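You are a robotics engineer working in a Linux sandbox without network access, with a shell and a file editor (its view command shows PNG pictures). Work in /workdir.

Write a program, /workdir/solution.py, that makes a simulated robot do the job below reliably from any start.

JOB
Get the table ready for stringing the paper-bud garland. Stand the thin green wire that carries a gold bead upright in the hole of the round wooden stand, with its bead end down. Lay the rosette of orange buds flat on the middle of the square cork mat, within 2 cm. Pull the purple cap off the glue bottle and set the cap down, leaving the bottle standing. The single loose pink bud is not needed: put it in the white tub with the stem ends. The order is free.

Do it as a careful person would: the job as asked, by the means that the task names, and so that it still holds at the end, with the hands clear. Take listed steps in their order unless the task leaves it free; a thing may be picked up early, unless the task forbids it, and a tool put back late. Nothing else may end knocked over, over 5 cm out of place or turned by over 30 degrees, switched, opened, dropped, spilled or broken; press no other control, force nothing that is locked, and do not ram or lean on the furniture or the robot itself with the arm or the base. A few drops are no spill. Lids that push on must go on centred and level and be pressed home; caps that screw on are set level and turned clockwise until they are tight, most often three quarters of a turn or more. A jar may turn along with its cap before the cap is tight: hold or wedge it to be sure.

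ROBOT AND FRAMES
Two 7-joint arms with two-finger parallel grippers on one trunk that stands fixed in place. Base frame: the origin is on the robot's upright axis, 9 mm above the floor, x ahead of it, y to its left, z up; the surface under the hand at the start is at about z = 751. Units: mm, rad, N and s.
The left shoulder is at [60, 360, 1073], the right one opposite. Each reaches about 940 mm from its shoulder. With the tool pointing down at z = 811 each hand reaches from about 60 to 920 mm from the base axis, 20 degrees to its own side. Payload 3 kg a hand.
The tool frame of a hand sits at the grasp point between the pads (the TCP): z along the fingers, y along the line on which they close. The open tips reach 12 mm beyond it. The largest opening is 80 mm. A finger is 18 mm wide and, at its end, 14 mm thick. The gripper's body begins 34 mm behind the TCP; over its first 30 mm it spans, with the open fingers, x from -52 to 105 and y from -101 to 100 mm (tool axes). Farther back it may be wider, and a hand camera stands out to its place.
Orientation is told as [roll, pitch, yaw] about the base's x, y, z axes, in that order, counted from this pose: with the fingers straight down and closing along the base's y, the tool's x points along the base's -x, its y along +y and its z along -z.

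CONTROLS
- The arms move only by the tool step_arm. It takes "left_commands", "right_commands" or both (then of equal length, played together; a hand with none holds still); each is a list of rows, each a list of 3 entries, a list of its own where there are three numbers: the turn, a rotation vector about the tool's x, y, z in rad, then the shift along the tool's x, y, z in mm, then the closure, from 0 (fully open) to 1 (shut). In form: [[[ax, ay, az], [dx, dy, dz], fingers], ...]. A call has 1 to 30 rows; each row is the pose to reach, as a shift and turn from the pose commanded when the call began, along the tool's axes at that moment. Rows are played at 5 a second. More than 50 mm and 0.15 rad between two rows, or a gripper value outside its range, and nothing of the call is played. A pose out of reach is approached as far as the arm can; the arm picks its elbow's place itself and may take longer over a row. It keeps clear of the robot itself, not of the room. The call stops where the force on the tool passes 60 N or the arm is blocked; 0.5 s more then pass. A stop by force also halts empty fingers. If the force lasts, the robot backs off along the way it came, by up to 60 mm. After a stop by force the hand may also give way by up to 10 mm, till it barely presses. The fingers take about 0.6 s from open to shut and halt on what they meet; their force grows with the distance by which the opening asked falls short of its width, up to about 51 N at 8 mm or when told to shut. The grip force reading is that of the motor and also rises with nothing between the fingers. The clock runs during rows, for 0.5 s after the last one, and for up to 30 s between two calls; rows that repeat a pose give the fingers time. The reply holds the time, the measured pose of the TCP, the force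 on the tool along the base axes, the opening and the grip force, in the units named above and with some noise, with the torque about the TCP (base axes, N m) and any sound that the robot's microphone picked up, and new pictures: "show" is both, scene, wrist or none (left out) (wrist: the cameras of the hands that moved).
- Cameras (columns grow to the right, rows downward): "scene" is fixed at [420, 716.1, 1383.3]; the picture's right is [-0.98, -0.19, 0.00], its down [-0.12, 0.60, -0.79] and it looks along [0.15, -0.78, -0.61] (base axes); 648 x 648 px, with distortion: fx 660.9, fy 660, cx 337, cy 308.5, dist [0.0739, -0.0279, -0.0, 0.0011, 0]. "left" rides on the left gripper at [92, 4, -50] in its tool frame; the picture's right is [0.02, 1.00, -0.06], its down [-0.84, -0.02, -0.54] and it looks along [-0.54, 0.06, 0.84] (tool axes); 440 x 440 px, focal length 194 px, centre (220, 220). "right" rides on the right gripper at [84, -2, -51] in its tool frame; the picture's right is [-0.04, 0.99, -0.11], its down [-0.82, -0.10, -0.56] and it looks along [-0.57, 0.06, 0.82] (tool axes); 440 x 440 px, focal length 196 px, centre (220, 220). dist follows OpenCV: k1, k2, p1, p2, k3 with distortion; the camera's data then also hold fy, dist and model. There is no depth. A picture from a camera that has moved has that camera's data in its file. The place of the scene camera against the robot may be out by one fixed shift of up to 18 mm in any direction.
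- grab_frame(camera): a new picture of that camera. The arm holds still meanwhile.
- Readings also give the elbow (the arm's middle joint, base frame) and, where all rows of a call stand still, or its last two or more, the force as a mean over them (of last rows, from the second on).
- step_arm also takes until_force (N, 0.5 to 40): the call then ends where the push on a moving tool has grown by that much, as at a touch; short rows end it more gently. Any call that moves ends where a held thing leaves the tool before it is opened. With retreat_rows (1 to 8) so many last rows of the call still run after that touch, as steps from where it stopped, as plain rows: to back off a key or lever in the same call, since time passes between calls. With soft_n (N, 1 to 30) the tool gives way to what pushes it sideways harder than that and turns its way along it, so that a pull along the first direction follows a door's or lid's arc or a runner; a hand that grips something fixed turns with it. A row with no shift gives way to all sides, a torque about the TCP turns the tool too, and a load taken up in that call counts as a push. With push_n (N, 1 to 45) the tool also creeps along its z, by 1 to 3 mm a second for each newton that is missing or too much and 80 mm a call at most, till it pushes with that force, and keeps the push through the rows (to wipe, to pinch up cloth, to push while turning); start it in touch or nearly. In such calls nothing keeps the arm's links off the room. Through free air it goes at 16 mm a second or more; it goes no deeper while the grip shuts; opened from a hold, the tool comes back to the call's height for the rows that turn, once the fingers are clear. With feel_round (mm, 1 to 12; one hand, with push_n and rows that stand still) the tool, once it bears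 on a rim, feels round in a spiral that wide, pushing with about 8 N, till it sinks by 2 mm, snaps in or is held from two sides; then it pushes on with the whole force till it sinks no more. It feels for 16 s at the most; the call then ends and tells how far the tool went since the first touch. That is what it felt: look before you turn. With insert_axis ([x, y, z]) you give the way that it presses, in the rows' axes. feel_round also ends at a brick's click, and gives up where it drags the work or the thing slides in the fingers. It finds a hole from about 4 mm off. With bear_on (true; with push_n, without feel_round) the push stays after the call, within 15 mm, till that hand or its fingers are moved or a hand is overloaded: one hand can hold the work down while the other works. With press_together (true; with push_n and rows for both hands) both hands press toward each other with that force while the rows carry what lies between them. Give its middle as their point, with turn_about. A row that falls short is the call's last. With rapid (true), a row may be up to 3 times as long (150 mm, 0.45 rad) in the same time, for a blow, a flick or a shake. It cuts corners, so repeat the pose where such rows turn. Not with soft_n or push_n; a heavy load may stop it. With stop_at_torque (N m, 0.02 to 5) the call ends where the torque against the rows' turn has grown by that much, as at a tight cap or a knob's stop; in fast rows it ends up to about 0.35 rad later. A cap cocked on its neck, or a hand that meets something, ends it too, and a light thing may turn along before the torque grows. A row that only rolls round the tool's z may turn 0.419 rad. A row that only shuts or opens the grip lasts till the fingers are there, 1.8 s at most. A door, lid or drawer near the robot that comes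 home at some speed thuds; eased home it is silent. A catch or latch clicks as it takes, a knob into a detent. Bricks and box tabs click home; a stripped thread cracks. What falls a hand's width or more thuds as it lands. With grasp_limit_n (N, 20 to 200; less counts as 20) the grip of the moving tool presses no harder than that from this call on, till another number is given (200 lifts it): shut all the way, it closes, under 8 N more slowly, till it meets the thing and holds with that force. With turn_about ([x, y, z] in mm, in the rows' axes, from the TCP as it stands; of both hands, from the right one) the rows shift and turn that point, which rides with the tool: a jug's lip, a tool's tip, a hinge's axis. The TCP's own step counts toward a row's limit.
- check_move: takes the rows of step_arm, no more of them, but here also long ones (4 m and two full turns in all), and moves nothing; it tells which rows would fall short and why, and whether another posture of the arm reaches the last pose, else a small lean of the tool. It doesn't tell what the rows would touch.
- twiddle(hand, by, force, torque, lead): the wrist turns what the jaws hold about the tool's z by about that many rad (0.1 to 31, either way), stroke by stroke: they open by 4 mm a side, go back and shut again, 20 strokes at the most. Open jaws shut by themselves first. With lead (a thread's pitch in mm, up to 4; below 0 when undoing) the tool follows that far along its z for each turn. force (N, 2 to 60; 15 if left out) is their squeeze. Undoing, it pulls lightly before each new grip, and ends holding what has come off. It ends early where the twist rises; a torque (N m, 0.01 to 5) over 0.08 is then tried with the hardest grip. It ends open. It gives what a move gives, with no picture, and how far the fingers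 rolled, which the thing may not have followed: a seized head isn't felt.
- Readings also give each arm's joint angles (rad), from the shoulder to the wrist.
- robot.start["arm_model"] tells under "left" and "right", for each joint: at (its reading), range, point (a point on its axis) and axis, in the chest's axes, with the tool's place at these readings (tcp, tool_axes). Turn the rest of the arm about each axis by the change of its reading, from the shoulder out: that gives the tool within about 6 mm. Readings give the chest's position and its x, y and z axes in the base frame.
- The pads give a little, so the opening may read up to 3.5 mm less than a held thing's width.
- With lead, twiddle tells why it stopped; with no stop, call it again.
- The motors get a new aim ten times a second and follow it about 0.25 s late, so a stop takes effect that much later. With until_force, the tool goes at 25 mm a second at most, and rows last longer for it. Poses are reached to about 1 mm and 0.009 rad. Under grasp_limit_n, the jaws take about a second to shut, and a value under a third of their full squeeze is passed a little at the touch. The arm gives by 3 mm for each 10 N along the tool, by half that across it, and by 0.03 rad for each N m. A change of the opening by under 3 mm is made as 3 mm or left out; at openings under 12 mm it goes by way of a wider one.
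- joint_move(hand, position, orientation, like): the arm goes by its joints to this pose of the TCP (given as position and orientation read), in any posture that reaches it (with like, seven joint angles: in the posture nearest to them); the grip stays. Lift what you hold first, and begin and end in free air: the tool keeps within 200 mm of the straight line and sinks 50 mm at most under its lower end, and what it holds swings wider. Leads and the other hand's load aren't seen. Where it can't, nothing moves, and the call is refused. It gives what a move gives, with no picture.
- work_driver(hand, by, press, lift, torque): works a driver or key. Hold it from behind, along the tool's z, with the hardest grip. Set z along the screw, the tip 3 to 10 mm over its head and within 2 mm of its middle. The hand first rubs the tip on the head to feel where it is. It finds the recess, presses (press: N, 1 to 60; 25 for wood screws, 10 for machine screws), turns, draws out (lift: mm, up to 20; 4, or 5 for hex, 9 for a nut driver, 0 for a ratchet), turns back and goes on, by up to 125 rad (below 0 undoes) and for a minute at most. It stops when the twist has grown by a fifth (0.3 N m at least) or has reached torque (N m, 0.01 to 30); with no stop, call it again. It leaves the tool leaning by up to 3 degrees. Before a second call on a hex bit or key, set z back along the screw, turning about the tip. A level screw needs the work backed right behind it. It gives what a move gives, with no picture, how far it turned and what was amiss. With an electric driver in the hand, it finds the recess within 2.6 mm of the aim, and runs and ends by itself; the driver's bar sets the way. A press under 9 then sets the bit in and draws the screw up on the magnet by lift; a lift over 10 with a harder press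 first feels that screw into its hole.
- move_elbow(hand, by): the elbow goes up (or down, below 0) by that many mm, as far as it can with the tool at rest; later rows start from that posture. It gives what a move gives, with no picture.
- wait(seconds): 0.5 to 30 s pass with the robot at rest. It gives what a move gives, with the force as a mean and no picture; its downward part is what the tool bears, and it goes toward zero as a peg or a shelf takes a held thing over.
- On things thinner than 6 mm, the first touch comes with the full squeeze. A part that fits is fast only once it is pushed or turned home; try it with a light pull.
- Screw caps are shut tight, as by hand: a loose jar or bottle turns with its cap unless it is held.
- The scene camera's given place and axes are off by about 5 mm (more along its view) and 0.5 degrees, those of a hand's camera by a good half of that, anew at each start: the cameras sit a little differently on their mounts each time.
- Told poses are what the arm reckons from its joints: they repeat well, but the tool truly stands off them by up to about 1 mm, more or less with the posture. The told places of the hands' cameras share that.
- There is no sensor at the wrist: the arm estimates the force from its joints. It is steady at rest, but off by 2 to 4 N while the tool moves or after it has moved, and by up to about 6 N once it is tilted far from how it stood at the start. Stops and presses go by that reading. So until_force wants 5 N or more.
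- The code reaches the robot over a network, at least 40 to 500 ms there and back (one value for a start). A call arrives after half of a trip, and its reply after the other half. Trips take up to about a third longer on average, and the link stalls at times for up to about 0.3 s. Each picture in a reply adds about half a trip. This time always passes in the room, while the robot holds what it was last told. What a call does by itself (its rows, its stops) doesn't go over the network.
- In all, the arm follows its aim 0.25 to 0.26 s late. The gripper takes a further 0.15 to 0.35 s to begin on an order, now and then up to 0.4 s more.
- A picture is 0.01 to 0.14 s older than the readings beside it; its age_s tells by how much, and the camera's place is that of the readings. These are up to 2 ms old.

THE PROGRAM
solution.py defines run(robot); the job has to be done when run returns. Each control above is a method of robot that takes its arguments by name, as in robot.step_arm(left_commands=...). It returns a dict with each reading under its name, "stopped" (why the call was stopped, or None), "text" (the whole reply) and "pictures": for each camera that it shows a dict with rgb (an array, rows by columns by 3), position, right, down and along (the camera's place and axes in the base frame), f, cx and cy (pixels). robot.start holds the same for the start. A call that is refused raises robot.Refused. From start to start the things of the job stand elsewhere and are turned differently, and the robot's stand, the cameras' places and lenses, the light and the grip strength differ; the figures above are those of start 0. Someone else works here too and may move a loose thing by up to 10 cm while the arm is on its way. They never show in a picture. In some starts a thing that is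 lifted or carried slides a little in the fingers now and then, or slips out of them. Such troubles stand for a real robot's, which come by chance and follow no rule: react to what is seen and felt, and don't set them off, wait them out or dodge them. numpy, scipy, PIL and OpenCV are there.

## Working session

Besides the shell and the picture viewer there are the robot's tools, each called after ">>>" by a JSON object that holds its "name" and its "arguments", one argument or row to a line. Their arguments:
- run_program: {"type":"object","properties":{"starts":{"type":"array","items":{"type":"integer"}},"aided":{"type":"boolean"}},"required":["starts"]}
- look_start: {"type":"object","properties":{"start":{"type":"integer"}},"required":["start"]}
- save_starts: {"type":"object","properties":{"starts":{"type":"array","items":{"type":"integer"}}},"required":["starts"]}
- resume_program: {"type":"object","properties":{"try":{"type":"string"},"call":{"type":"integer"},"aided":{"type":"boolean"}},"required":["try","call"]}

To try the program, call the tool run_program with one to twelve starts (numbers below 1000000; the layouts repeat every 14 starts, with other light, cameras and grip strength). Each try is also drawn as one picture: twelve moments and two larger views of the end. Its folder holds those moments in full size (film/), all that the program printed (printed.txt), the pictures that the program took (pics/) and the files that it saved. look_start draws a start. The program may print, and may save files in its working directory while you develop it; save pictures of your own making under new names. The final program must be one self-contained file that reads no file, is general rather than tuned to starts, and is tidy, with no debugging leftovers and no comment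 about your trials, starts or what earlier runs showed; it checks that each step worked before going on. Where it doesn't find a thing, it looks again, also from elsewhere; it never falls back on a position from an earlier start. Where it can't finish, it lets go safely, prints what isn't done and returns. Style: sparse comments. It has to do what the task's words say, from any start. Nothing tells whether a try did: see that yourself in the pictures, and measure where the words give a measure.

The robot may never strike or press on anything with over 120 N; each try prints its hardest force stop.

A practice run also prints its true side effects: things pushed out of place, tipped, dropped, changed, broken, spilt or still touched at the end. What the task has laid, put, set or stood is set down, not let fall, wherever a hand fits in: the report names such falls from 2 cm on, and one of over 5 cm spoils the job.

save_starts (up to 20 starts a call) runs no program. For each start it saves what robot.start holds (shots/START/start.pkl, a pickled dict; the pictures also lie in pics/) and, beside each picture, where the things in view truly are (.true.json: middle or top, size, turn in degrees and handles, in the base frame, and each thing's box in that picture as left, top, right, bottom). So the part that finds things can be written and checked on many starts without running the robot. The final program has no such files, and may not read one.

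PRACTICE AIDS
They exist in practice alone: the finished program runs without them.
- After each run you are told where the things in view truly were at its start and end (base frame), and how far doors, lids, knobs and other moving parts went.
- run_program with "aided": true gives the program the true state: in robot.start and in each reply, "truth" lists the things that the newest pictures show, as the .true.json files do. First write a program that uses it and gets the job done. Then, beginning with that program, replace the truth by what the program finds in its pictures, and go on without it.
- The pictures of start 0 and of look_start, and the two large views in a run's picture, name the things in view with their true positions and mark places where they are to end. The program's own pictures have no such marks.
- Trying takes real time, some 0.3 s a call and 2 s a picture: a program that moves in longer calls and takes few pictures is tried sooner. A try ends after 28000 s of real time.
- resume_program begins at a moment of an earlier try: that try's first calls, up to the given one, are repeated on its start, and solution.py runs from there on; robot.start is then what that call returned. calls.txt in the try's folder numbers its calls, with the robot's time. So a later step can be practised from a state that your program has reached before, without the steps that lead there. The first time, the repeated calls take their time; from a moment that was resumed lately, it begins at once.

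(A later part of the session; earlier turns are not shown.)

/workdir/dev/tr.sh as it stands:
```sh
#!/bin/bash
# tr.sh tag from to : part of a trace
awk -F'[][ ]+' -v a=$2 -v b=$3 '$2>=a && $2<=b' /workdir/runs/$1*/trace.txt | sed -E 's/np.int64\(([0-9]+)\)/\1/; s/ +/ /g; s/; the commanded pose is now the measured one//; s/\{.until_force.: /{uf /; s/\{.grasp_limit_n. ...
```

```bash
cd /workdir && sed -n 300,570p dev/src/g_job.py; cat dev/load.py dev/offline.py dev/pics.py dev/ed.py
```

```text
        lift, there = route[3].position[2] - route[2].position[2], pose.moved(at(goal - bottle.xy, 0.))
        arm.move(pose.raised(lift), 6)
        arm.move(there.raised(lift), 16)
        height = self.touch_down(arm, there, min(lift, 20), 6)
        if height is None or height > 14:
            raise Trouble('the bottle did not come down where it should')
        arm.open(GRASPS['bottle'].opening, gently=True)
        self.things['bottle'] = replace(bottle, xy=goal)
        arm.move(there.raised(95), 20)
        self.confirm('bottle', arm)

    def move_bottle_aside(self, plans):
        self.need('bottle')
        points = np.vstack([stack(plan.route).place(HAND_POINTS).reshape(-1, 3) for plan in plans]
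                           + [plan.arm.chain.link_points(plan.starts[0][None])[0] for plan in plans])
        points = points[points[:, 2] < self.table + BOTTLE_TOP + 60]
        spots, costs = self.bottle_spots(self.scene.obstacles('bottle'))
        distances = cKDTree(points[:, :2]).query(spots)[0]
        costs = np.where(distances > 70, costs + 20 * ramp(distances, 130, 70), np.inf)
        for k in np.argsort(costs)[:6]:
            if np.isfinite(costs[k]) and self.carrying_plan(spots[k]):
                return self.carry_bottle(spots[k])
        raise Trouble('there is no room to move the bottle aside')

    def bottle_is_home(self):
        return self.bottle_home is None or norm(self.things['bottle'].xy - self.bottle_home) < 20

    def return_bottle(self):
        self.need('bottle')
        spots, _ = self.scene.free_spots(self.scene.obstacles('bottle'), BOTTLE_RADIUS + 4, 1)
        if not len(spots) or norm(spots - self.bottle_home).min() > 42:
            raise Trouble('the place of the bottle is taken')
        self.bottle_home = spots[norm(spots - self.bottle_home).argmin()]
        self.carry_bottle(self.bottle_home)

    # The cap

    def uncapping_plan(self, spots, costs):
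        """One hand holds the bottle from its own side, the other pulls the cap up from across."""
        obstacles, plans = self.scene.obstacles('bottle'), []
        for holder in self.arms:
            options = list(product(range(len(spots)), (-85, -70, -100, -55, -115, -40)))
            holds, pulls = [], []
            for k, yaw in options:
                hold = tool(at(spots[k], self.table + BODY_HOLD), yaw * holder.outward, 85, 180).backed(2)
                pull = tool(at(spots[k], self.table + CAP_HOLD), yaw * holder.outward + 180, 25)
                holds.append([hold.backed(60).raised(110), hold.backed(60), hold])
                pulls.append([pull.backed(40).raised(30), pull, pull.raised(PULL)])
            plans.append(choose([costs[k] + abs(yaw + 85) / 10 for k, yaw in options], Leg(holder, holds, obstacles, 80),
                                Leg(self.other(holder), pulls, obstacles, GRASPS['cap'].opening)))
        return cheapest(plans)

    def cap_rest_plan(self, arm, depth, lean):
        """Where to set down a cap whose lowest part is that far under the TCP."""
        obstacles, bottle = self.scene.obstacles(), self.things['bottle'].xy
        spots, room = self.scene.free_spots(obstacles, 36)
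        home = bottle if self.bottle_home is None else self.bottle_home
        off_way = cKDTree(np.linspace(bottle, home, 30)).query(spots)[0]
        costs = norm(spots - arm.pose.position[:2]) / 15 + 20 * ramp(room, 80, 36) + 60 * ramp(off_way, 90, 45)
        costs += 100 * ramp(cKDTree(self.other(arm).outline()[:, :2]).query(spots)[0], 190, 110)
        options = list(product(np.argsort(costs)[:16], range(-180, 180, 45)))
        poses = [tool(at(spots[k], self.table + depth), yaw, lean) for k, yaw in options]
        routes = [[pose.raised(42), pose] for pose in poses]
        plan = choose([costs[k] for k, _ in options], Leg(arm, routes, obstacles, 30))
        if not plan:
            raise Trouble('there is no room to set the cap down')
        return plan

    def rest_cap(self, arm, plan):
        self.travel(arm, plan.starts[0], CARRY)
        self.set_down(arm, plan.route[-1], (-8, 20))
        self.things['cap'] = Thing('cap', plan.route[-1].position[:2])
        self.placed.add('cap')
        self.scene.check('cap', arm)

    def cap_is_on(self, arm):
        view = self.scene.look(arm)
        axis = at(self.things['bottle'].xy, self.table) + np.outer(np.arange(112, 122), UP)
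        return view.read(view.purple, axis[:, None] + at(circles(1.5, 4)[0], 0.)).mean() > .5

    def uncap(self):
        if 'cap' in self.scene.seen:
            arm = self.able_arm('cap', self.grasp_plan)
            self.pick('cap', arm)
            return self.rest_cap(arm, self.cap_rest_plan(arm, FINGERTIP, 0))
        self.need('bottle')

        def in_place():
            return self.uncapping_plan([self.things['bottle'].xy], [0])

        plan = in_place()
        if not plan:
            spots, costs = self.bottle_spots(self.scene.obstacles('bottle'))
            costs += norm(spots - (540, -40)) / 10
            order = np.argsort(costs)[:150]
            plan = self.uncapping_plan(spots[order], costs[order])
            if not plan:
                raise Trouble('there is no room to hold the bottle')
            self.carry_bottle(plan.legs[1].routes[plan.option][1].position[:2])
        plan, route = self.approach('bottle', in_place, 2, HOVER + 50)
        holder, puller = plan.arm, self.other(plan.arm)
        if self.bottle_home is None:
            self.bottle_home = self.things['bottle'].xy
        force = FULL_GRIP if 'cap' in self.scene.sought else FIRM_GRIP
        holder.move(route[-1], 10, until_force=10)
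        if not 30 < holder.shut(force) < 44:
            raise Trouble('the fingers did not shut on the bottle')
        across = holder.pose.axes[:2, 1]
        centre = self.things['bottle'].xy
        self.things['bottle'] = replace(self.things['bottle'],
                                        xy=centre + across * (across @ (holder.pose.position[:2] - centre)))
        self.pull_cap(holder, puller, plan, force)
        holder.feel(-8 * UP)
        holder.open(gently=True)
        self.withdraw(holder)

    def pull_cap(self, holder, puller, plan, force):
        hover, grip, _ = plan.legs[1].routes[plan.option]
        shift = at(self.things['bottle'].xy - grip.position[:2], 0.)
        puller.opening = GRASPS['cap'].opening
        self.travel(puller, plan.starts[1], HOVER + 50)
        puller.move(hover.moved(shift))
        puller.move(grip.moved(shift), 8, until_force=10)
        if not 5 < puller.shut(force) < 15:
            raise Trouble('the fingers did not shut on the cap')
        depth = CAP_HOLD - CAP_PROFILE[0][1]
        rest = self.cap_rest_plan(puller, depth, 25)
        if 'cap' not in self.scene.sought:
            self.scene.sought.append('cap')
        puller.nudge(PULL * UP, 2)
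        if puller.gap < 5 or self.cap_is_on(holder):
            raise Trouble('the cap did not come off')
        puller.load = Load('cap', GRASPS['cap'].points, rest.route[-1], rest.starts[0])
        self.rest_cap(puller, rest)

    # The wire

    def threading_plan(self, arm, *ignored):
        stand, costs, routes = self.things['stand'], [], []
        radial = bearing(stand.xy - arm.chain.shoulder[:2])
        for swing in range(-120, 121, 8):
            pose = upright(at(stand.xy, self.table + STAND_TOP), radial + swing)
            routes.append([pose.moved(turn('z', radial + swing) @ shift)
                           for shift in ((-50, 20, 50), (-18, 12, 8), (0, 0, 0), (0, 0, -THREAD_DEPTH))])
            costs.append(abs(swing) / 20)
        return choose(costs, Leg(arm, routes, self.scene.obstacles('stand', *ignored), GRASPS['wire'].opening))

    def overreach(self, arm):
        return norm(at(self.things['stand'].xy, self.table + STAND_TOP) - arm.chain.shoulder) - THREAD_REACH

    def drawing_plan(self, arm, *ignored):
        """The fingertips take the stand as near to its middle as they get."""
        stand, costs, routes = self.things['stand'], [], []
        radial = bearing(stand.xy - arm.chain.shoulder[:2])
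        back = at(-heading(radial), 0.)
        for swing, lean, short in product(range(-30, 31, 5), (36, 42, 47, 52), (-6, 0, 5, 9, 12, 15, 18, 21)):
            pose = tool(at(stand.xy - short * heading(radial + swing), self.table + STAND_TOP - 4),
                        radial + swing, lean, 180)
            pose = pose.moved(-pose.axes @ FINGER_CORNER)
            routes.append([pose.moved(40 * back).raised(60), pose.backed(30), pose,
                           pose.moved(max(self.overreach(arm) + 6, 15) * back)])
            costs.append(2 * short + abs(swing) / 10)
        return choose(costs, Leg(arm, routes, self.scene.obstacles(*ignored), 80, least_bend=.62))

    def draw_stand_nearer(self):
        arm = self.able_arm('stand', self.drawing_plan)
        _, (hover, near, grip, drawn) = self.approach('stand', lambda: self.drawing_plan(arm, 'stand'), 1)
        arm.move(near, 15)
        arm.move(grip, 5, until_force=10)
        if not 48 < arm.shut(GENTLE_GRIP, 40) < 76:
            raise Trouble('the fingers did not shut on the stand')
        arm.nudge(drawn.position - grip.position + UP, 3)
        arm.open(gently=True)
        arm.move(hover.moved(drawn.position - grip.position), 20)
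        self.confirm('stand', arm)

    def stand_wire(self):
        self.need('wire', 'stand')
        if min(map(self.overreach, self.arms)) > 0:
            return self.draw_stand_nearer()
        arm = self.able_arm('wire', self.grasp_plan, self.threading_plan)
        self.pick('wire', arm)
        _, route = self.approach('stand', lambda: self.threading_plan(arm), 1, CARRY)
        self.thread(arm, route[1], route[2])
        arm.nudge(1.3 * UP)
        arm.open(GRASPS['wire'].opening, gently=True)
        arm.move(arm.pose.backed(45), 10)
        if not shows_wire_standing(self.scene.look(arm), self.table, self.things['stand']):
            raise Trouble('the wire does not stand')
        self.placed.add('wire')
        self.withdraw(arm)

    def wire_stands(self):
        return 'wire' in self.placed and 'wire' not in self.scene.seen

    def thread(self, arm, beside, pose):
        """Finds the hole from close by, and probes round that place with the tip until it sinks in."""
        arm.move(beside, 15)
        hole = find_hole(self.scene.look(arm), self.table, self.things['stand'])
        if hole is None:
            raise Trouble('the hole is not to be seen')
        pose = pose.moved(at(hole - self.things['stand'].xy, 0.))
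        for offset in np.vstack([(0, 0), *circles(2, 6), *circles(4, 10)]):
            arm.move(pose.moved(at(offset, 4.)), 6)
            if not self.holds(arm):
                raise Slip('the wire has left the fingers')
            arm.feel(-UP * (THREAD_DEPTH + 8))
            depth = pose.position[2] - arm.pose.position[2]
            if depth > 7 and self.holds(arm):
                return
            arm.nudge(max(depth + 7, 4) * UP)
        raise Trouble('the wire does not find the hole')

    # The whole

    def let_go(self, arm, slipped):
        """Sets down what the hand still holds, and brings it clear."""
        load = arm.load
        if load and (not slipped or self.holds(arm)):
            if load.kind == 'bottle':
                arm.move(load.refuge.raised(max(arm.pose.position[2] - load.refuge.position[2], 12)), 16)
            else:
                arm.move(arm.pose.raised(25), 12)
                self.travel(arm, arm.chain.solve(load.refuge.raised(45), load.joints), CARRY)
            self.touch_down(arm, load.refuge, 12 if load.kind == 'bottle' else 25, 10)
        if load or arm.pose.position[2] < self.table + HOVER + 20:
            arm.open(min(arm.gap + 30, 80), gently=True)
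            self.withdraw(arm)

    def recover(self, trouble):
        for arm in sorted(self.arms, key=lambda arm: (not arm.load, -arm.pose.position[2])):
            for _ in range(3):
                try:
                    self.let_go(arm, isinstance(trouble, Slip))
                    break
                except Trouble as more:
                    trouble = more

    def do(self):
        steps = {'bud': ('put the pink bud in the tub', self.bud_is_away, lambda: self.transfer('bud', 'tub')),
                 'rosette': ('lay the rosette on the mat', self.rosette_is_laid, lambda: self.transfer('rosette', 'mat')),
                 'cap': ('take the cap off the bottle', lambda: 'cap' in self.placed, self.uncap),
                 'wire': ('stand the wire in its hole', self.wire_stands, self.stand_wire),
                 'bottle': ('put the bottle back', self.bottle_is_home, self.return_bottle)}
        for _ in range(MOST_ROUNDS):
            kind, name = 'table', 'look over the table'
            try:
                self.survey(*(() if self.scene.ground else (NEAR, OUTWARD, FAR, INWARD)))
                kind = next((k for k, (_, done, _) in steps.items() if self.failures[k] < MOST_TRIES and not done()), None)
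                if not kind:
                    break
                name, _, step = steps[kind]
                step()
            except Trouble as trouble:
                print(f'Could not {name}: {trouble}.')
                self.failures[kind] += 1
                self.recover(trouble)
                if self.failures['table'] >= MOST_TRIES:
                    break
        undone = [name for name, done, _ in steps.values() if not done()]
        print('Not done: ' + '; '.join(undone) + '.' if undone else 'The table is ready.')


def run(robot):
    Job(robot).do()
import sys,glob,types; sys.path.insert(0,'/workdir/dev')
from data import *
def build():
    return ''.join(open(f).read() for f in sorted(glob.glob('/workdir/dev/src/*.py')))
_m=types.ModuleType('sol'); sys.modules['sol']=_m
exec(compile(build(),'/workdir/solution.py','exec'),_m.__dict__)
globals().update({k:v for k,v in _m.__dict__.items() if not k.startswith('__')})
sol=_m
import json,os
np.set_printoptions(precision=2,suppress=True,linewidth=170)
def picture(path):
    d=json.load(open(path[:-4]+'.json')); d['rgb']=cv2.imread(path)[...,::-1].copy(); return d
def view_of(path,mounts=None):
    side='left' if 'left' in os.path.basename(path) else 'right'
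    v=View(picture(path),side,np.zeros(6) if mounts is None else np.array(mounts[side])); v.name=os.path.basename(path)[:-4]; return v
def run_dir(tag): return sorted(glob.glob('/workdir/runs/'+tag))[0]
def views_of(tag,mounts=None):
    return [view_of(f,mounts) for f in sorted(glob.glob(run_dir(tag)+'/pics/*.png')) if 'scene' not in f and '/000_' not in f]
def crop(v,p,r,size=200):
    q=v.project(np.array(p,float)) if len(p)==3 else p
    return cv2.resize(cv2.getRectSubPix(v.rgb.astype(np.uint8),(2*r,2*r),(float(q[0]),float(q[1]))),(size,size),interpolation=cv2.INTER_CUBIC)
def sheet(ims,cols,out='a'):
    ims=list(ims)
    while len(ims)%cols: ims.append(ims[0]*0)
    cv2.imwrite('/workdir/view/%s.png'%out,np.vstack([np.hstack(ims[k:k+cols]) for k in range(0,len(ims),cols)])[...,::-1].astype(np.uint8))
import pickle as _pk
class Run:
    """pictures of a traced run, by call number"""
    def __init__(s,tag):
        s.dir=run_dir(tag); s.state=_pk.load(open(s.dir+'/state.pkl','rb'))
        files=sorted(f for f in glob.glob(s.dir+'/pics/*.png') if '/000_' not in f)
        s.files=dict(zip(sorted(s.state),files))
    def view(s,n): return view_of(s.files[n],s.state[n]['mounts'])
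    def pose(s,n,side):
        r=s.state[n]['readings']
        return Pose(np.array(r[side+'_position']),Rotation.from_euler('xyz',r[side+'_orientation']).as_matrix()@FINGERS_DOWN)
    def things(s,n): return {k:Thing(**v) for k,v in s.state[n]['things'].items()}
import sys; sys.path.insert(0,'/workdir/dev')
from load import *
import pickle,os
F={'cork mat':'mat','white tub':'tub','wire stand':'stand','glue bottle':'bottle','bud rosette':'rosette','dyed paper bud':'bud','garland wire':'wire'}
def things_of(T):
    out={}
    for n,k in F.items():
        t=T[n]; c=np.array(t['centre'][:2]); yaw=t['yaw']
        if k=='wire': yaw+=90; c=c+43*heading(yaw)
        if k=='bud': c=c-11*heading(yaw)
        out[k]=Thing(k,c,yaw)
    return out
def _grounds():
    f='/workdir/dev/grounds.pkl'
    if not os.path.exists(f):
        out={}
        for s,log,T in surveys():
            V=[View(p,c,np.zeros(6)) for r in log for c,p in r['pictures'].items() if c!='scene']
            out[s%14]=(T,Ground(V,T['white tub']['foot_top_z'][0],things_of(T).values()).__dict__)
        pickle.dump(out,open(f,'wb'))
    return pickle.load(open(f,'rb'))
G=_grounds()
def job(lay):
    T,g=G[lay]
    class Rb: start=pickle.load(open('/workdir/shots/%d/start.pkl'%lay,'rb'))
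    j=Job(Rb); sc=j.scene; sc.table=T['white tub']['foot_top_z'][0]; sc.ground=Ground.__new__(Ground); sc.ground.__dict__.update(g)
    sc.things.update(things_of(T))
    for a in j.arms:
        P=sc.station(a,*PARKED); Rb.start[a.side+'_joint angles']=a.chain.solve(P,HOME_JOINTS); Rb.start[a.side+'_position']=P.position
    return j
def show(p): return '   -  ' if not p else '%s%5.0f'%(p.arm.side[0],p.cost)
if __name__=='__main__':
    for lay in range(14):
        j=job(lay); out=[]
        for k in('bud','rosette'): out+=[k[:3]]+[show(j.grasp_plan(a,k)) for a in j.arms]
        out+=['mat']+[show(j.laying_plan(a,'mat','rosette')) for a in j.arms]
        j.things['rosette'].xy=j.things['mat'].xy
        out+=['wire']+[show(j.grasp_plan(a,'wire')) for a in j.arms]+['nb']+[show(j.grasp_plan(a,'wire','bottle')) for a in j.arms]
        out+=['thr']+[show(j.threading_plan(a,'wire')) for a in j.arms]+['nb']+[show(j.threading_plan(a,'wire','bottle')) for a in j.arms]
        out+=['cap',show(j.uncapping_plan([j.things['bottle'].xy],[0]))]
        print('%2d'%lay,*out)
import sys; sys.path.insert(0,'/workdir/dev')
from load import *
R=Run(sys.argv[1]); ns=[int(a) for a in sys.argv[2:]] or list(R.files)[-6:]
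print(ns)
sheet([R.view(n).rgb for n in ns],3)
def sub(p,*pairs):
    p='/workdir/dev/'+p; s=open(p).read()
    for a,b in pairs:
        assert s.count(a)==1,(p,a,s.count(a))
        s=s.replace(a,b)
    open(p,'w').write(s)
def between(p,a,b,new):
    p='/workdir/dev/'+p; s=open(p).read(); i=s.index(a); k=s.index(b,i) if b else len(s)
    open(p,'w').write(s[:i]+new+s[k:])
```

```bash
cd /workdir && dev/tr.sh 028_start0 195 345 200
```

```text
195 r 3 [668.4 -28.1 950.4] gap 76.0 0.1 F [0. 0. 0.8] 
196 < locate rosette None (0.0s)
196 PRINT Could not lay the rosette on the mat: the rosette is not where it was.
196 >> recover
196 >> survey
197 r 16 [ 398.8 -428.9 1073.4] gap 79.9 0.0 F [ 1.4 -0.1 1.2] 
198 l 8 [ 520.1 190.6 1021.3] gap 79.5 0.1 F [ 0.4 -0.8 0.1] 
198 r 8 [ 517.6 -190. 1020. ] gap 79.9 0.1 F [0.4 0.5 0.4] 
201 l 6 [ 720.6 169. 1101.4] gap 79.5 0.0 F [-0.2 0.2 -0.9] 
201 r 6 [ 721.3 -170.4 1100.6] gap 79.9 0.1 F [-0.2 0.3 0.7] 
204 l 11 [ 400.1 430.9 1071.4] gap 79.5 0.1 F [ 0.2 -2.3 -0.7] 
204 r 11 [ 399.2 -429.2 1069.6] gap 79.9 0.0 F [-0.4 0.2 0. ] 
204 < locate mat ([669.8, -25.7], 4.0, 0, 0.98) (0.2s)
204 < locate tub ([712.6, 152.7], 82.0, 0, 0.95) (0.5s)
204 < locate stand ([920.3, -63.8], 0.0, 0, 0.9) (0.2s)
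204 < locate bottle ([809.6, -98.0], 0.0, 0, 0.89) (0.2s)
204 < locate rosette None (0.6s)
204 < locate bud ([714.0, 153.8], -69.7, 3, 1.0) (0.2s)
204 < locate wire ([516.9, 78.6], 17.0, 0, 1.0) (0.0s)
204 >> uncap
204 < uncapping_plan None (0.1s)
204 < uncapping_plan ('left', 55.0, 84, [0.5, 0.6, -0.0, 1.9, 2.0, 1.2, 0.6]) (2.7s)
204 >> carry_bottle
204 < carrying_plan ('right', 29.0, 13, [0.3, 0.7, 0.0, 1.4, -0.2, 0.7, 0.5]) (0.2s)
205 r 16 [808.7 -97.2 951.1] gap 56.0 0.0 F [ 0. -0.8 1.4] 
206 r 2 [810.1 -98.6 951.1] gap 56.0 0.1 F [-0.4 -0.3 2. ] 
207 < locate bottle ([809.0, -97.3], 0.0, 0, 0.73) (0.0s)
208 r 3 [808.8 -96.9 905.1] gap 56.0 0.1 F [ 1. -0.4 1.8] 
209 < locate bottle ([808.5, -97.3], 0.0, 0, 0.54) (0.1s)
210 r 8 {uf 8} [809.2 -96.6 855.9] gap 56.0 0.0 F [ 0. -0.2 2. ] 
211 r 4 {gl 30} [809.2 -96.6 856. ] gap 20.9 29.6 F [-0.1 -0.1 1.9] 
212 r 3 [808. -98.1 867.9] gap 20.9 29.7 F [ 0.6 -1.6 0.4] 
212 truth bottle [808.0, -98.0, 825.0] 62.0 0 inhand [14.7 0. 40.3]
212 truth cap [808.0, -98.0, 878.0] 62.0 0 
213 r 15 [ 599.9 -159.4 867.4] gap 20.9 29.8 F [1.5 0. 0.6] 
213 truth bottle [600.0, -160.0, 825.0] 62.0 1 inhand [14.6 -0.4 39.8]
213 truth cap [600.0, -159.0, 878.0] 62.0 1 
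214 r 2 [ 600.3 -159.8 867.5] gap 20.9 30.2 F [ 0.5 -0.6 1. ] 
214 truth bottle [600.0, -160.0, 824.0] 62.0 0 inhand [15.3 -0.4 40.7]
214 truth cap [600.0, -160.0, 878.0] 62.0 0 
215 r 9 {uf 5} [ 600.4 -160. 855.9] gap 20.9 30.0 F [0.7 0.1 2.4] TOUCH
215 truth bottle [600.0, -160.0, 813.0] 62.0 0 inhand [15.2 -0.2 40.1]
215 truth cap [600.0, -160.0, 867.0] 62.0 0 
215 < touch_down right 0.1 (5.1s)
216 r 5 [ 600. -160.1 855.9] gap 55.9 0.0 F [ 0.1 -0.1 1.4] 
216 truth bottle [599.0, -160.0, 813.0] 62.0 0 
216 truth cap [599.0, -160.0, 867.0] 62.0 0 
217 r 6 [ 599.9 -159.9 951.3] gap 55.9 0.1 F [ 0.1 -0.5 0. ] 
218 < locate bottle ([599.7, -160.1], 0.0, 0, 0.66) (0.0s)
218 < uncapping_plan ('left', 23.7, 0, [0.5, 0.6, -0.0, 1.9, 2.0, 1.2, 0.6]) (0.3s)
219 r 11 [ 398.7 -427.6 1071.8] gap 79.8 0.0 F [ 0.9 0.3 -0.1] 
220 l 11 [ 545.8 151.7 1067.8] gap 79.5 0.1 F [-0.6 -2.1 -1. ] 
221 l 11 [594.5 -99.6 929.8] gap 79.5 0.1 F [-2. -3.5 -0.3] 
222 l 2 [594.1 -98.2 928.7] gap 79.5 0.1 F [-1.8 -3.8 -0.5] 
223 < locate bottle ([599.7, -161.1], 0.0, 0, 0.78) (0.0s)
224 l 4 [ 594.6 -100.1 818.6] gap 79.5 0.1 F [-2.7 -2.7 -1. ] 
225 < locate bottle ([598.7, -159.6], 0.0, 0, 0.69) (0.1s)
226 l 7 {uf 10} [ 597.9 -156.9 813.7] gap 79.5 0.0 F [-0.9 -4.3 -1.1] 
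227 l 4 {gl 30} [ 598. -156.8 813.8] gap 37.0 28.0 F [-0.9 -4.1 -1.2] 
227 truth bottle [599.0, -160.0, 813.0] 63.0 0 
227 truth cap [598.0, -160.0, 867.0] 63.0 0 
227 >> pull_cap left right
228 r 17 [ 601.1 -177.4 939.4] gap 34.9 0.0 F [-0.6 -1.2 1.2] 
229 r 2 [ 599.2 -176.4 939.3] gap 34.9 0.1 F [ 0. -1.8 2.2] 
230 r 10 {uf 10} [ 598.4 -159.4 872.7] gap 34.9 0.0 F [-0.3 -2.1 1.5] 
231 r 4 {gl 30} [ 598.7 -159.6 872.8] gap 11.3 26.7 F [-0.9 -1.6 1.8] 
231 < cap_rest_plan right ('right', 25.0, 3, [1.2, 0.6, -0.8, 2.6, 0.7, 0.0, 0.6]) (0.3s)
232 r 17 [ 598.3 -159.6 900.3] gap 0.0 39.7 F [ 0.3 -1.8 0.8] stopped in row 15 (right hand): the held thing left the tool
232 truth cap [598.0, -161.0, 867.0] 63.0 0 
232 PRINT Could not take the cap off the bottle: the right hand stopped in row 15 (right hand): the held thing left the tool.
232 >> recover
233 r 5 [ 598.3 -160. 900.5] gap 30.0 0.0 F [ 0.1 -2.4 0.8] 
233 truth bottle [599.0, -161.0, 813.0] 63.0 0 
234 r 4 [ 599.9 -178.3 940.8] gap 30.0 0.2 F [ 0.6 -1.4 1.3] 
235 l 5 [ 598.1 -157.3 813.7] gap 67.1 0.2 F [-3. -2.7 -0.4] 
235 truth cap [599.0, -161.0, 867.0] 63.0 0 
236 l 4 [ 594.2 -113.4 817.7] gap 67.1 0.1 F [-3.2 -4.7 0.3] 
237 l 4 [ 594.9 -113.3 901.4] gap 67.1 0.1 F [-2.3 -4.3 -1. ] 
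237 >> survey
238 l 11 [ 556.2 110. 1031.8] gap 79.9 0.0 F [-0.7 -1.8 -1.6] 
239 l 11 [ 401. 430. 1070.3] gap 79.9 0.0 F [ 0.3 -1.1 -0.1] 
240 r 17 [ 400.6 -430.9 1071.8] gap 79.8 0.0 F [0.9 0.3 0.5] 
241 l 8 [ 520.5 190.6 1022.5] gap 79.9 0.1 F [-0.4 -1.5 0.6] 
241 r 8 [ 519. -188.9 1020.6] gap 79.8 0.1 F [0.2 1.3 0.7] 
244 l 6 [ 719.7 169.3 1100.7] gap 79.9 0.0 F [ 0.1 -0.2 -1.3] 
244 r 6 [ 719.9 -170.3 1101.9] gap 79.8 0.0 F [0.3 0.5 1.4] 
247 l 11 [ 400.8 430. 1069.3] gap 79.9 0.0 F [ 0.4 0.6 -0.2] 
247 r 11 [ 401.2 -430.2 1072.1] gap 79.8 0.0 F [-0.4 0.3 1.7] 
247 < locate mat ([669.9, -25.6], 1.8, 0, 0.98) (0.2s)
247 < locate tub ([712.7, 152.7], 82.3, 0, 0.95) (0.5s)
247 < locate stand ([920.8, -63.5], 0.0, 0, 1.0) (0.3s)
247 < locate bottle ([599.3, -160.5], 0.0, 0, 0.98) (0.1s)
247 < locate rosette None (0.2s)
247 < locate bud ([714.1, 153.8], -70.1, 3, 0.99) (0.2s)
247 < locate wire ([517.1, 78.2], 16.5, 0, 1.0) (0.1s)
247 < locate cap None (0.0s)
247 >> uncap
247 < uncapping_plan ('left', 23.0, 0, [0.5, 0.6, -0.0, 1.9, 2.0, 1.2, 0.6]) (0.3s)
247 < uncapping_plan ('left', 23.0, 0, [0.5, 0.6, -0.0, 1.9, 2.0, 1.2, 0.6]) (0.3s)
248 l 11 [ 543.7 148.7 1058.8] gap 79.9 0.0 F [-2.2 -2.4 -0.9] 
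249 l 11 [593.8 -98.8 928.9] gap 79.9 0.0 F [-2. -3.6 -1.2] 
250 l 2 [593.8 -98.6 929. ] gap 79.9 0.1 F [-2.1 -3.9 -1.3] 
251 < locate bottle ([599.0, -161.4], 0.0, 0, 0.78) (0.1s)
252 l 4 [ 594. -100.4 818.7] gap 79.9 0.1 F [-1.2 -3.5 -1.4] 
253 < locate bottle ([598.2, -160.0], 0.0, 0, 0.7) (0.2s)
254 l 7 {uf 10} [ 598.7 -157.5 813. ] gap 79.9 0.1 F [-0.9 -3.9 -1.2] 
255 l 4 {gl 200} [ 598.8 -157.5 813.1] gap 36.4 50.8 F [-0.9 -3.9 -1.3] 
255 truth cap [599.0, -160.0, 867.0] 63.0 0 
255 >> pull_cap left right
256 r 17 [ 601.5 -177.5 940.5] gap 37.7 0.1 F [-0.7 -1.5 1. ] 
256 truth bottle [599.0, -160.0, 813.0] 63.0 0 
257 r 2 [ 600.6 -177. 938.9] gap 37.7 0.0 F [-0.4 -2.6 1.1] 
258 r 10 {uf 10} [ 599.1 -159.6 872. ] gap 37.7 0.1 F [-0.4 -1.2 1.7] 
259 r 4 {gl 200} [ 599.1 -159.6 872.1] gap 11.1 51.2 F [-0.4 -1.3 1.7] 
259 truth bottle [599.0, -161.0, 813.0] 63.0 0 
259 < cap_rest_plan right ('right', 25.2, 27, [0.9, 0.5, -0.4, 2.4, 2.2, -0.3, -0.9]) (0.2s)
260 r 17 [ 599.5 -159.6 904.6] gap 11.1 50.7 F [-0.5 -1.2 0.3] heard: pop
260 truth bottle [599.0, -161.0, 814.0] 63.0 0 
260 truth cap [599.0, -161.0, 899.0] 63.0 0 
261 truth cap [600.0, -160.0, 899.0] 63.0 0 
261 PRINT Could not take the cap off the bottle: there is no clear way for the right hand.
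261 >> recover
262 r 4 [ 599.4 -159.8 929.7] gap 11.1 51.5 F [-0.8 -1.9 0.5] 
262 truth cap [599.0, -160.0, 924.0] 63.0 0 inhand [2.6 0.4 5.1]
263 r 13 [ 612.2 -238.5 926.9] gap 11.1 51.4 F [ 0.4 -1.3 2.2] 
263 truth cap [612.0, -238.0, 921.0] -19.0 11 inhand [3.5 0.1 4.8]
264 r 13 [ 461.3 -319.4 813.8] gap 11.1 50.8 F [ 0.7 -0.4 2.2] 
264 truth cap [461.0, -319.0, 808.0] -78.0 0 inhand [2.9 0. 5. ]
265 r 3 [ 459.2 -320.7 792.9] gap 11.1 51.1 F [2.3 1.1 2. ] 
265 truth cap [459.0, -320.0, 787.0] -78.0 0 inhand [3.1 0.3 5.1]
266 r 17 {uf 5} [ 459.5 -320.2 768.5] gap 11.1 51.3 F [0.7 0.4 1.9] TOUCH
266 truth cap [459.0, -320.0, 763.0] -78.0 0 inhand [ 2.8 -0.2 4.8]
266 < touch_down right -0.4 (8.4s)
267 r 5 [ 459.7 -320.1 768.5] gap 41.2 0.1 F [0.5 0.4 2. ] 
268 r 4 [ 446.5 -307.3 809.4] gap 41.2 0.0 F [0.8 0.2 1.8] 
269 r 4 [ 445.7 -306.7 901.3] gap 41.2 0.2 F [0.9 1.3 1.1] 
270 l 5 [ 598.7 -157.5 813.4] gap 66.4 0.1 F [-1.4 -3.3 -0.1] 
270 truth bottle [599.0, -161.0, 813.0] 63.0 0 
271 l 4 [ 595. -112.8 817.2] gap 66.4 0.0 F [-1.4 -3. 1.1] 
272 l 4 [ 594.7 -112.3 901.4] gap 66.4 0.1 F [-1.9 -3.7 0.1] 
272 >> survey
273 l 11 [ 554.4 113. 1032.8] gap 79.9 0.1 F [-0.5 -3.5 -1.9] 
274 l 11 [ 400.1 429.5 1071.5] gap 79.9 0.2 F [-0.6 -0.1 0.3] 
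275 r 17 [ 401. -430.6 1071.2] gap 79.9 0.1 F [0.6 0.5 0.2] 
276 l 8 [ 519.5 189.6 1021.8] gap 79.9 0.1 F [ 0.1 -1.4 -1.4] 
276 r 8 [ 519.3 -190.6 1020.6] gap 79.9 0.2 F [ 0.2 0.5 -0.3] 
279 l 6 [ 720.5 170.8 1100.9] gap 79.9 0.0 F [-1. -0.7 1. ] 
279 r 6 [ 720. -170. 1101.8] gap 79.9 0.1 F [ 0.1 0.8 -0.2] 
282 l 11 [ 400.3 430. 1069.6] gap 79.9 0.0 F [-0.7 -1.9 -0.2] 
282 r 11 [ 400.6 -429.7 1071.8] gap 79.9 0.0 F [ 0.8 -0.2 0.2] 
282 < locate mat ([669.7, -25.5], 4.2, 0, 0.98) (0.2s)
282 < locate tub ([712.5, 153.1], 82.1, 0, 0.93) (0.4s)
282 < locate stand ([920.5, -63.5], 0.0, 0, 1.0) (0.2s)
282 < locate bottle ([598.9, -160.6], 0.0, 0, 0.98) (0.1s)
282 < locate rosette None (0.2s)
282 < locate bud ([713.9, 153.8], -69.8, 3, 1.0) (0.2s)
282 < locate wire ([516.7, 78.6], 17.0, 0, 1.0) (0.1s)
282 < locate cap ([459.2, -321.0], 85.0, 0, 1.0) (0.0s)
282 >> uncap
282 < grasp_plan left cap ('left', 20.1, 3, [1.0, 1.0, 0.0, 0.9, -0.0, 1.2, -0.6]) (0.1s)
282 < grasp_plan right cap ('right', 20.5, 3, [0.2, -0.1, -0.1, 2.7, -0.0, 0.5, 1.8]) (0.1s)
282 < grasp_plan left cap ('left', 20.1, 3, [1.0, 1.0, 0.0, 0.9, -0.0, 1.2, -0.6]) (0.1s)
282 PRINT Could not take the cap off the bottle: there is no clear way for the left hand.
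282 >> recover
282 >> survey
283 l 8 [ 520.1 189.7 1021.5] gap 35.7 0.1 F [-0.6 -2.8 -0.2] 
283 r 8 [ 521.4 -190.4 1021.9] gap 79.9 0.1 F [0.5 0.7 1. ] 
286 l 6 [ 720.7 171.1 1101.2] gap 35.7 0.1 F [-1. -0.4 -0.2] 
286 r 6 [ 720.1 -170.2 1101.5] gap 79.9 0.1 F [-0.9 -1. 0.8] 
289 l 11 [ 399.7 429.1 1071.8] gap 35.7 0.0 F [-0.1 0. -1.5] 
289 r 11 [ 400.5 -430.8 1069. ] gap 79.9 0.1 F [-0.4 0.4 1.1] 
289 < locate mat ([669.9, -25.6], 2.5, 0, 1.0) (0.2s)
289 < locate tub ([712.6, 152.6], 81.7, 0, 0.95) (0.4s)
289 < locate stand ([920.3, -63.8], 0.0, 0, 0.97) (0.3s)
289 < locate bottle ([599.1, -161.0], 0.0, 0, 0.98) (0.1s)
289 < locate rosette None (0.2s)
289 < locate bud ([714.2, 153.6], -70.4, 3, 1.0) (0.2s)
289 < locate wire ([517.2, 78.7], 16.5, 0, 1.0) (0.1s)
289 < locate cap ([459.5, -321.0], 85.0, 0, 1.0) (0.0s)
289 >> uncap
289 < grasp_plan left cap ('left', 20.2, 3, [1.0, 1.0, -0.0, 0.9, 0.0, 1.2, -0.6]) (0.1s)
289 < grasp_plan right cap ('right', 20.5, 3, [0.2, -0.1, -0.1, 2.7, -0.0, 0.5, 1.8]) (0.1s)
289 < grasp_plan left cap ('left', 20.2, 3, [1.0, 1.0, -0.0, 0.9, 0.0, 1.2, -0.6]) (0.1s)
289 PRINT Could not take the cap off the bottle: there is no clear way for the left hand.
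289 >> recover
289 >> survey
290 l 8 [ 520.7 190.9 1021.4] gap 35.7 0.1 F [ 1.5 -0.5 -0.7] 
290 r 8 [ 520. -190. 1020.7] gap 79.9 0.1 F [-0.5 0.6 0.6] 
293 l 6 [ 719.9 170.2 1101.3] gap 35.7 0.1 F [ 1.1 -1.3 -0.8] 
293 r 6 [ 719.6 -169.6 1101. ] gap 79.9 0.0 F [ 0. -0.1 0.5] 
296 l 11 [ 400.5 430.8 1071.1] gap 35.7 0.1 F [-1.3 -0.3 0.1] 
296 r 11 [ 400.9 -431.4 1072.5] gap 79.9 0.0 F [-0.1 -0.2 0.1] 
296 < locate mat ([669.8, -25.8], 2.3, 0, 0.98) (0.2s)
296 < locate tub ([712.4, 152.9], 81.8, 0, 0.93) (0.4s)
296 < locate stand ([920.2, -63.7], 0.0, 0, 1.0) (0.3s)
296 < locate bottle ([598.9, -160.9], 0.0, 0, 0.98) (0.1s)
296 < locate rosette None (0.2s)
296 < locate bud ([714.1, 153.8], -70.4, 3, 1.0) (0.2s)
296 < locate wire ([516.7, 78.6], 17.0, 0, 1.0) (0.1s)
296 < locate cap ([459.6, -321.2], 85.1, 0, 1.0) (0.0s)
296 >> stand_wire
296 >> draw_stand_nearer
296 < drawing_plan left stand None (0.1s)
296 < drawing_plan right stand None (0.6s)
296 < drawing_plan left stand bottle None (0.1s)
296 < drawing_plan right stand bottle ('right', 39.4, 195, [0.3, 1.1, 0.1, 1.3, -0.1, 0.2, -3.1]) (0.3s)
296 >> move_bottle_aside
296 < carrying_plan ('left', 14.2, 6, [0.8, 0.8, -0.0, 1.2, 0.0, 1.1, -0.8]) (0.4s)
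296 >> carry_bottle
296 < carrying_plan ('left', 14.2, 6, [0.8, 0.8, -0.0, 1.2, 0.0, 1.1, -0.8]) (0.4s)
297 l 19 [ 599.1 -161.3 947.3] gap 55.7 0.0 F [-0.7 0.2 1.4] 
298 l 2 [ 599. -160.8 948.2] gap 55.7 0.1 F [-0.3 -0.9 0.6] 
299 < locate bottle ([600.0, -160.9], 0.0, 0, 0.8) (0.0s)
300 l 3 [ 599.9 -160.3 903.9] gap 55.7 0.0 F [-0.7 -1.3 0.3] 
301 < locate bottle ([600.0, -161.2], 0.0, 0, 0.8) (0.1s)
302 l 8 {uf 8} [ 600.2 -161. 853.2] gap 55.7 0.2 F [-2.6 -1.5 -0.3] 
303 l 4 {gl 30} [ 600.2 -160.9 853.1] gap 20.9 29.4 F [-2.6 -1.4 -0.2] 
303 truth bottle [600.0, -161.0, 813.0] 63.0 1 
304 l 4 [ 599.4 -161.7 865.8] gap 20.9 29.5 F [-0.7 -1.3 -1. ] 
304 truth bottle [599.0, -161.0, 826.0] 63.0 1 inhand [ 0.5 -0.4 39.8]
305 l 10 [ 480.4 -220.5 866.1] gap 20.9 29.5 F [-1.7 0. -1.4] 
305 truth bottle [480.0, -220.0, 826.0] 63.0 1 inhand [ 0.7 -0.2 40.1]
306 l 2 [ 480.3 -219.4 865.2] gap 20.9 30.1 F [-1.9 0.2 -0.5] 
306 truth bottle [480.0, -219.0, 825.0] 63.0 1 inhand [ 0.6 -0.2 40.2]
307 l 9 {uf 5} [ 479.6 -219.7 853. ] gap 20.9 29.5 F [ 0.7 1.3 -0.4] TOUCH
307 truth bottle [479.0, -219.0, 813.0] 63.0 1 inhand [ 0.9 -0.5 40. ]
307 < touch_down left -0.4 (4.8s)
308 l 5 [ 479.7 -219.1 852.9] gap 55.9 0.0 F [0.5 0.7 0.3] 
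308 truth bottle [479.0, -218.0, 813.0] 63.0 0 
309 l 6 [ 479.7 -219.8 948.4] gap 55.9 0.0 F [-2. -0.4 1.1] 
310 < locate bottle ([480.0, -218.5], 0.0, 0, 0.8) (0.0s)
310 < drawing_plan left stand None (0.1s)
310 < drawing_plan right stand ('right', 39.4, 195, [0.3, 1.1, 0.1, 1.3, -0.1, 0.2, -3.1]) (0.3s)
310 < drawing_plan right stand ('right', 39.4, 195, [0.3, 1.1, 0.1, 1.3, -0.1, 0.2, -3.1]) (0.3s)
311 l 20 [ 400.6 430. 1068.8] gap 79.9 0.1 F [-0.4 0.8 -0.7] 
312 r 17 [ 714. -308.3 1066.7] gap 79.9 0.0 F [-0.9 -0.4 2. ] 
313 r 17 [861. -84.9 838.9] gap 79.9 0.0 F [-0.5 -0.9 1.9] 
314 r 2 [860.8 -84. 840.7] gap 79.9 0.0 F [-0.7 -0.7 2.5] 
315 < locate stand ([920.4, -62.9], 0.0, 0, 1.0) (0.1s)
316 r 4 [881.6 -77. 804. ] gap 79.9 0.1 F [-0.7 -0.6 2.3] 
317 r 8 {uf 10} [897.7 -70.3 779.5] gap 79.9 0.0 F [-0.1 -0.4 3.4] 
318 r 4 {gl 20} [897.7 -70.5 779.4] gap 40.0 0.1 F [-0.1 -0.3 3.5] 
318 truth stand [952.0, -52.0, 765.0] 113.0 0 
318 PRINT Could not stand the wire in its hole: the fingers did not shut on the stand.
318 >> recover
319 r 5 [897.7 -70.5 779.3] gap 70.0 0.1 F [-0.2 -0.3 3.5] 
320 r 4 [872.3 -79.6 816.3] gap 70.0 0.1 F [-0.6 -0.3 1.7] 
321 r 4 [873. -78.6 901.6] gap 70.0 0.0 F [-0.9 -1.2 1.6] 
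321 >> survey
322 r 17 [ 699.8 -317.4 1088. ] gap 79.9 0.0 F [0.4 1.1 1.1] 
323 r 16 [ 400.4 -429.2 1072.1] gap 79.9 0.1 F [0. 0.7 0.8] 
324 l 8 [ 520.2 190. 1022.7] gap 79.9 0.0 F [ 0.7 -0.1 -1.4] 
324 r 8 [ 519.5 -190.1 1021. ] gap 79.9 0.0 F [-0.4 0.6 0.8] 
327 l 6 [ 720.1 171.5 1101.7] gap 79.9 0.0 F [0.1 1.5 0.6] 
327 r 6 [ 720. -170.4 1102.1] gap 79.9 0.1 F [-0.7 0.3 0.2] 
330 l 11 [ 399.6 429.1 1070.3] gap 79.9 0.2 F [-0.1 0.4 0.6] 
330 r 11 [ 399.7 -429.6 1072.2] gap 79.9 0.0 F [0.6 0.4 0.6] 
330 < locate mat ([669.6, -25.7], 5.3, 0, 0.98) (0.2s)
330 < locate tub ([712.4, 152.8], 83.4, 0, 0.95) (0.4s)
330 < locate stand ([952.6, -52.7], 0.0, 0, 1.0) (0.2s)
330 < locate bottle ([478.9, -218.5], 0.0, 0, 0.97) (0.1s)
330 < locate rosette None (0.3s)
330 < locate bud ([714.1, 153.8], -69.8, 3, 1.0) (0.4s)
330 < locate wire ([516.9, 78.7], 17.0, 0, 1.0) (0.1s)
330 < locate cap ([459.7, -321.3], 84.3, 0, 1.0) (0.0s)
330 >> stand_wire
330 >> draw_stand_nearer
330 < drawing_plan left stand None (0.1s)
330 < drawing_plan right stand None (0.1s)
330 < drawing_plan left stand bottle None (0.1s)
330 < drawing_plan right stand bottle None (0.1s)
330 PRINT Could not stand the wire in its hole: no hand can bring the stand to its place.
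330 >> recover
330 >> survey
331 l 8 [ 520.3 190.6 1020.5] gap 79.9 0.1 F [ 0. -1.2 -0.4] 
331 r 8 [ 521.3 -191.5 1021.8] gap 79.9 0.0 F [-1.7 1.4 0.6] 
334 l 6 [ 720.5 170.9 1101.1] gap 79.9 0.0 F [ 0.7 -0.2 -0.3] 
334 r 6 [ 719. -168.8 1101.4] gap 79.9 0.0 F [-0.3 -0.5 0.7] 
337 l 11 [ 399.9 428.6 1071.5] gap 79.9 0.1 F [-0.7 0.7 1. ] 
337 r 11 [ 401.1 -431.3 1071.2] gap 79.9 0.0 F [0.7 0.6 0.3] 
337 < locate mat ([669.9, -25.8], 1.2, 0, 0.98) (0.2s)
337 < locate tub ([712.6, 152.5], 83.7, 0, 0.95) (0.5s)
337 < locate stand ([952.9, -52.8], 0.0, 0, 1.0) (0.3s)
337 < locate bottle ([478.7, -218.2], 0.0, 0, 0.97) (0.0s)
337 < locate rosette None (0.2s)
337 < locate bud ([714.2, 153.7], -71.3, 3, 1.0) (0.2s)
337 < locate wire ([516.9, 78.8], 17.0, 0, 1.0) (0.1s)
337 < locate cap ([459.5, -320.9], 84.8, 0, 1.0) (0.0s)
337 >> stand_wire
337 >> draw_stand_nearer
337 < drawing_plan left stand None (0.1s)
337 < drawing_plan right stand None (0.1s)
337 < drawing_plan left stand bottle None (0.1s)
337 < drawing_plan right stand bottle None (0.1s)
337 PRINT Could not stand the wire in its hole: no hand can bring the stand to its place.
337 >> recover
337 >> survey
338 l 8 [ 520.5 190.8 1022.5] gap 79.9 0.0 F [ 0.7 1.3 -2.1] 
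338 r 8 [ 520.4 -189.4 1021.1] gap 79.9 0.2 F [-0.3 -0.1 1. ] 
341 l 6 [ 720.5 170.4 1101.4] gap 79.9 0.2 F [-0.5 0.3 -0.8] 
341 r 6 [ 719.4 -170.3 1100.6] gap 79.9 0.0 F [-0.1 0.6 1.3] 
344 l 11 [ 399.4 429.3 1070.9] gap 79.9 0.2 F [-1. 0. 0.6] 
344 r 11 [ 400.5 -429.8 1071.5] gap 79.9 0.1 F [1.1 1. 0.7] 
344 < locate mat ([669.8, -25.9], -1.4, 0, 0.98) (0.2s)
344 < locate tub ([712.6, 152.8], 83.6, 0, 0.93) (0.4s)
344 < locate stand ([953.0, -52.7], 0.0, 0, 1.0) (0.2s)
344 < locate bottle ([478.4, -218.0], 0.0, 0, 0.98) (0.0s)
344 < locate rosette None (0.2s)
344 < locate bud ([714.0, 153.8], -70.6, 3, 1.0) (0.2s)
344 < locate wire ([516.7, 78.4], 16.5, 0, 1.0) (0.0s)
344 < locate cap ([459.1, -320.5], 84.9, 0, 1.0) (0.0s)
344 >> stand_wire
344 >> draw_stand_nearer
344 < drawing_plan left stand None (0.1s)
344 < drawing_plan right stand None (0.1s)
344 < drawing_plan left stand bottle None (0.1s)
344 < drawing_plan right stand bottle None (0.1s)
344 PRINT Could not stand the wire in its hole: no hand can bring the stand to its place.
344 >> recover
344 >> survey
345 l 8 [ 520.4 189.8 1021.3] gap 79.9 0.1 F [ 1. -0.7 -0.8] 
345 r 8 [ 519. -189.5 1020.6] gap 79.9 0.0 F [ 0.3 -0.4 0.4] 
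```

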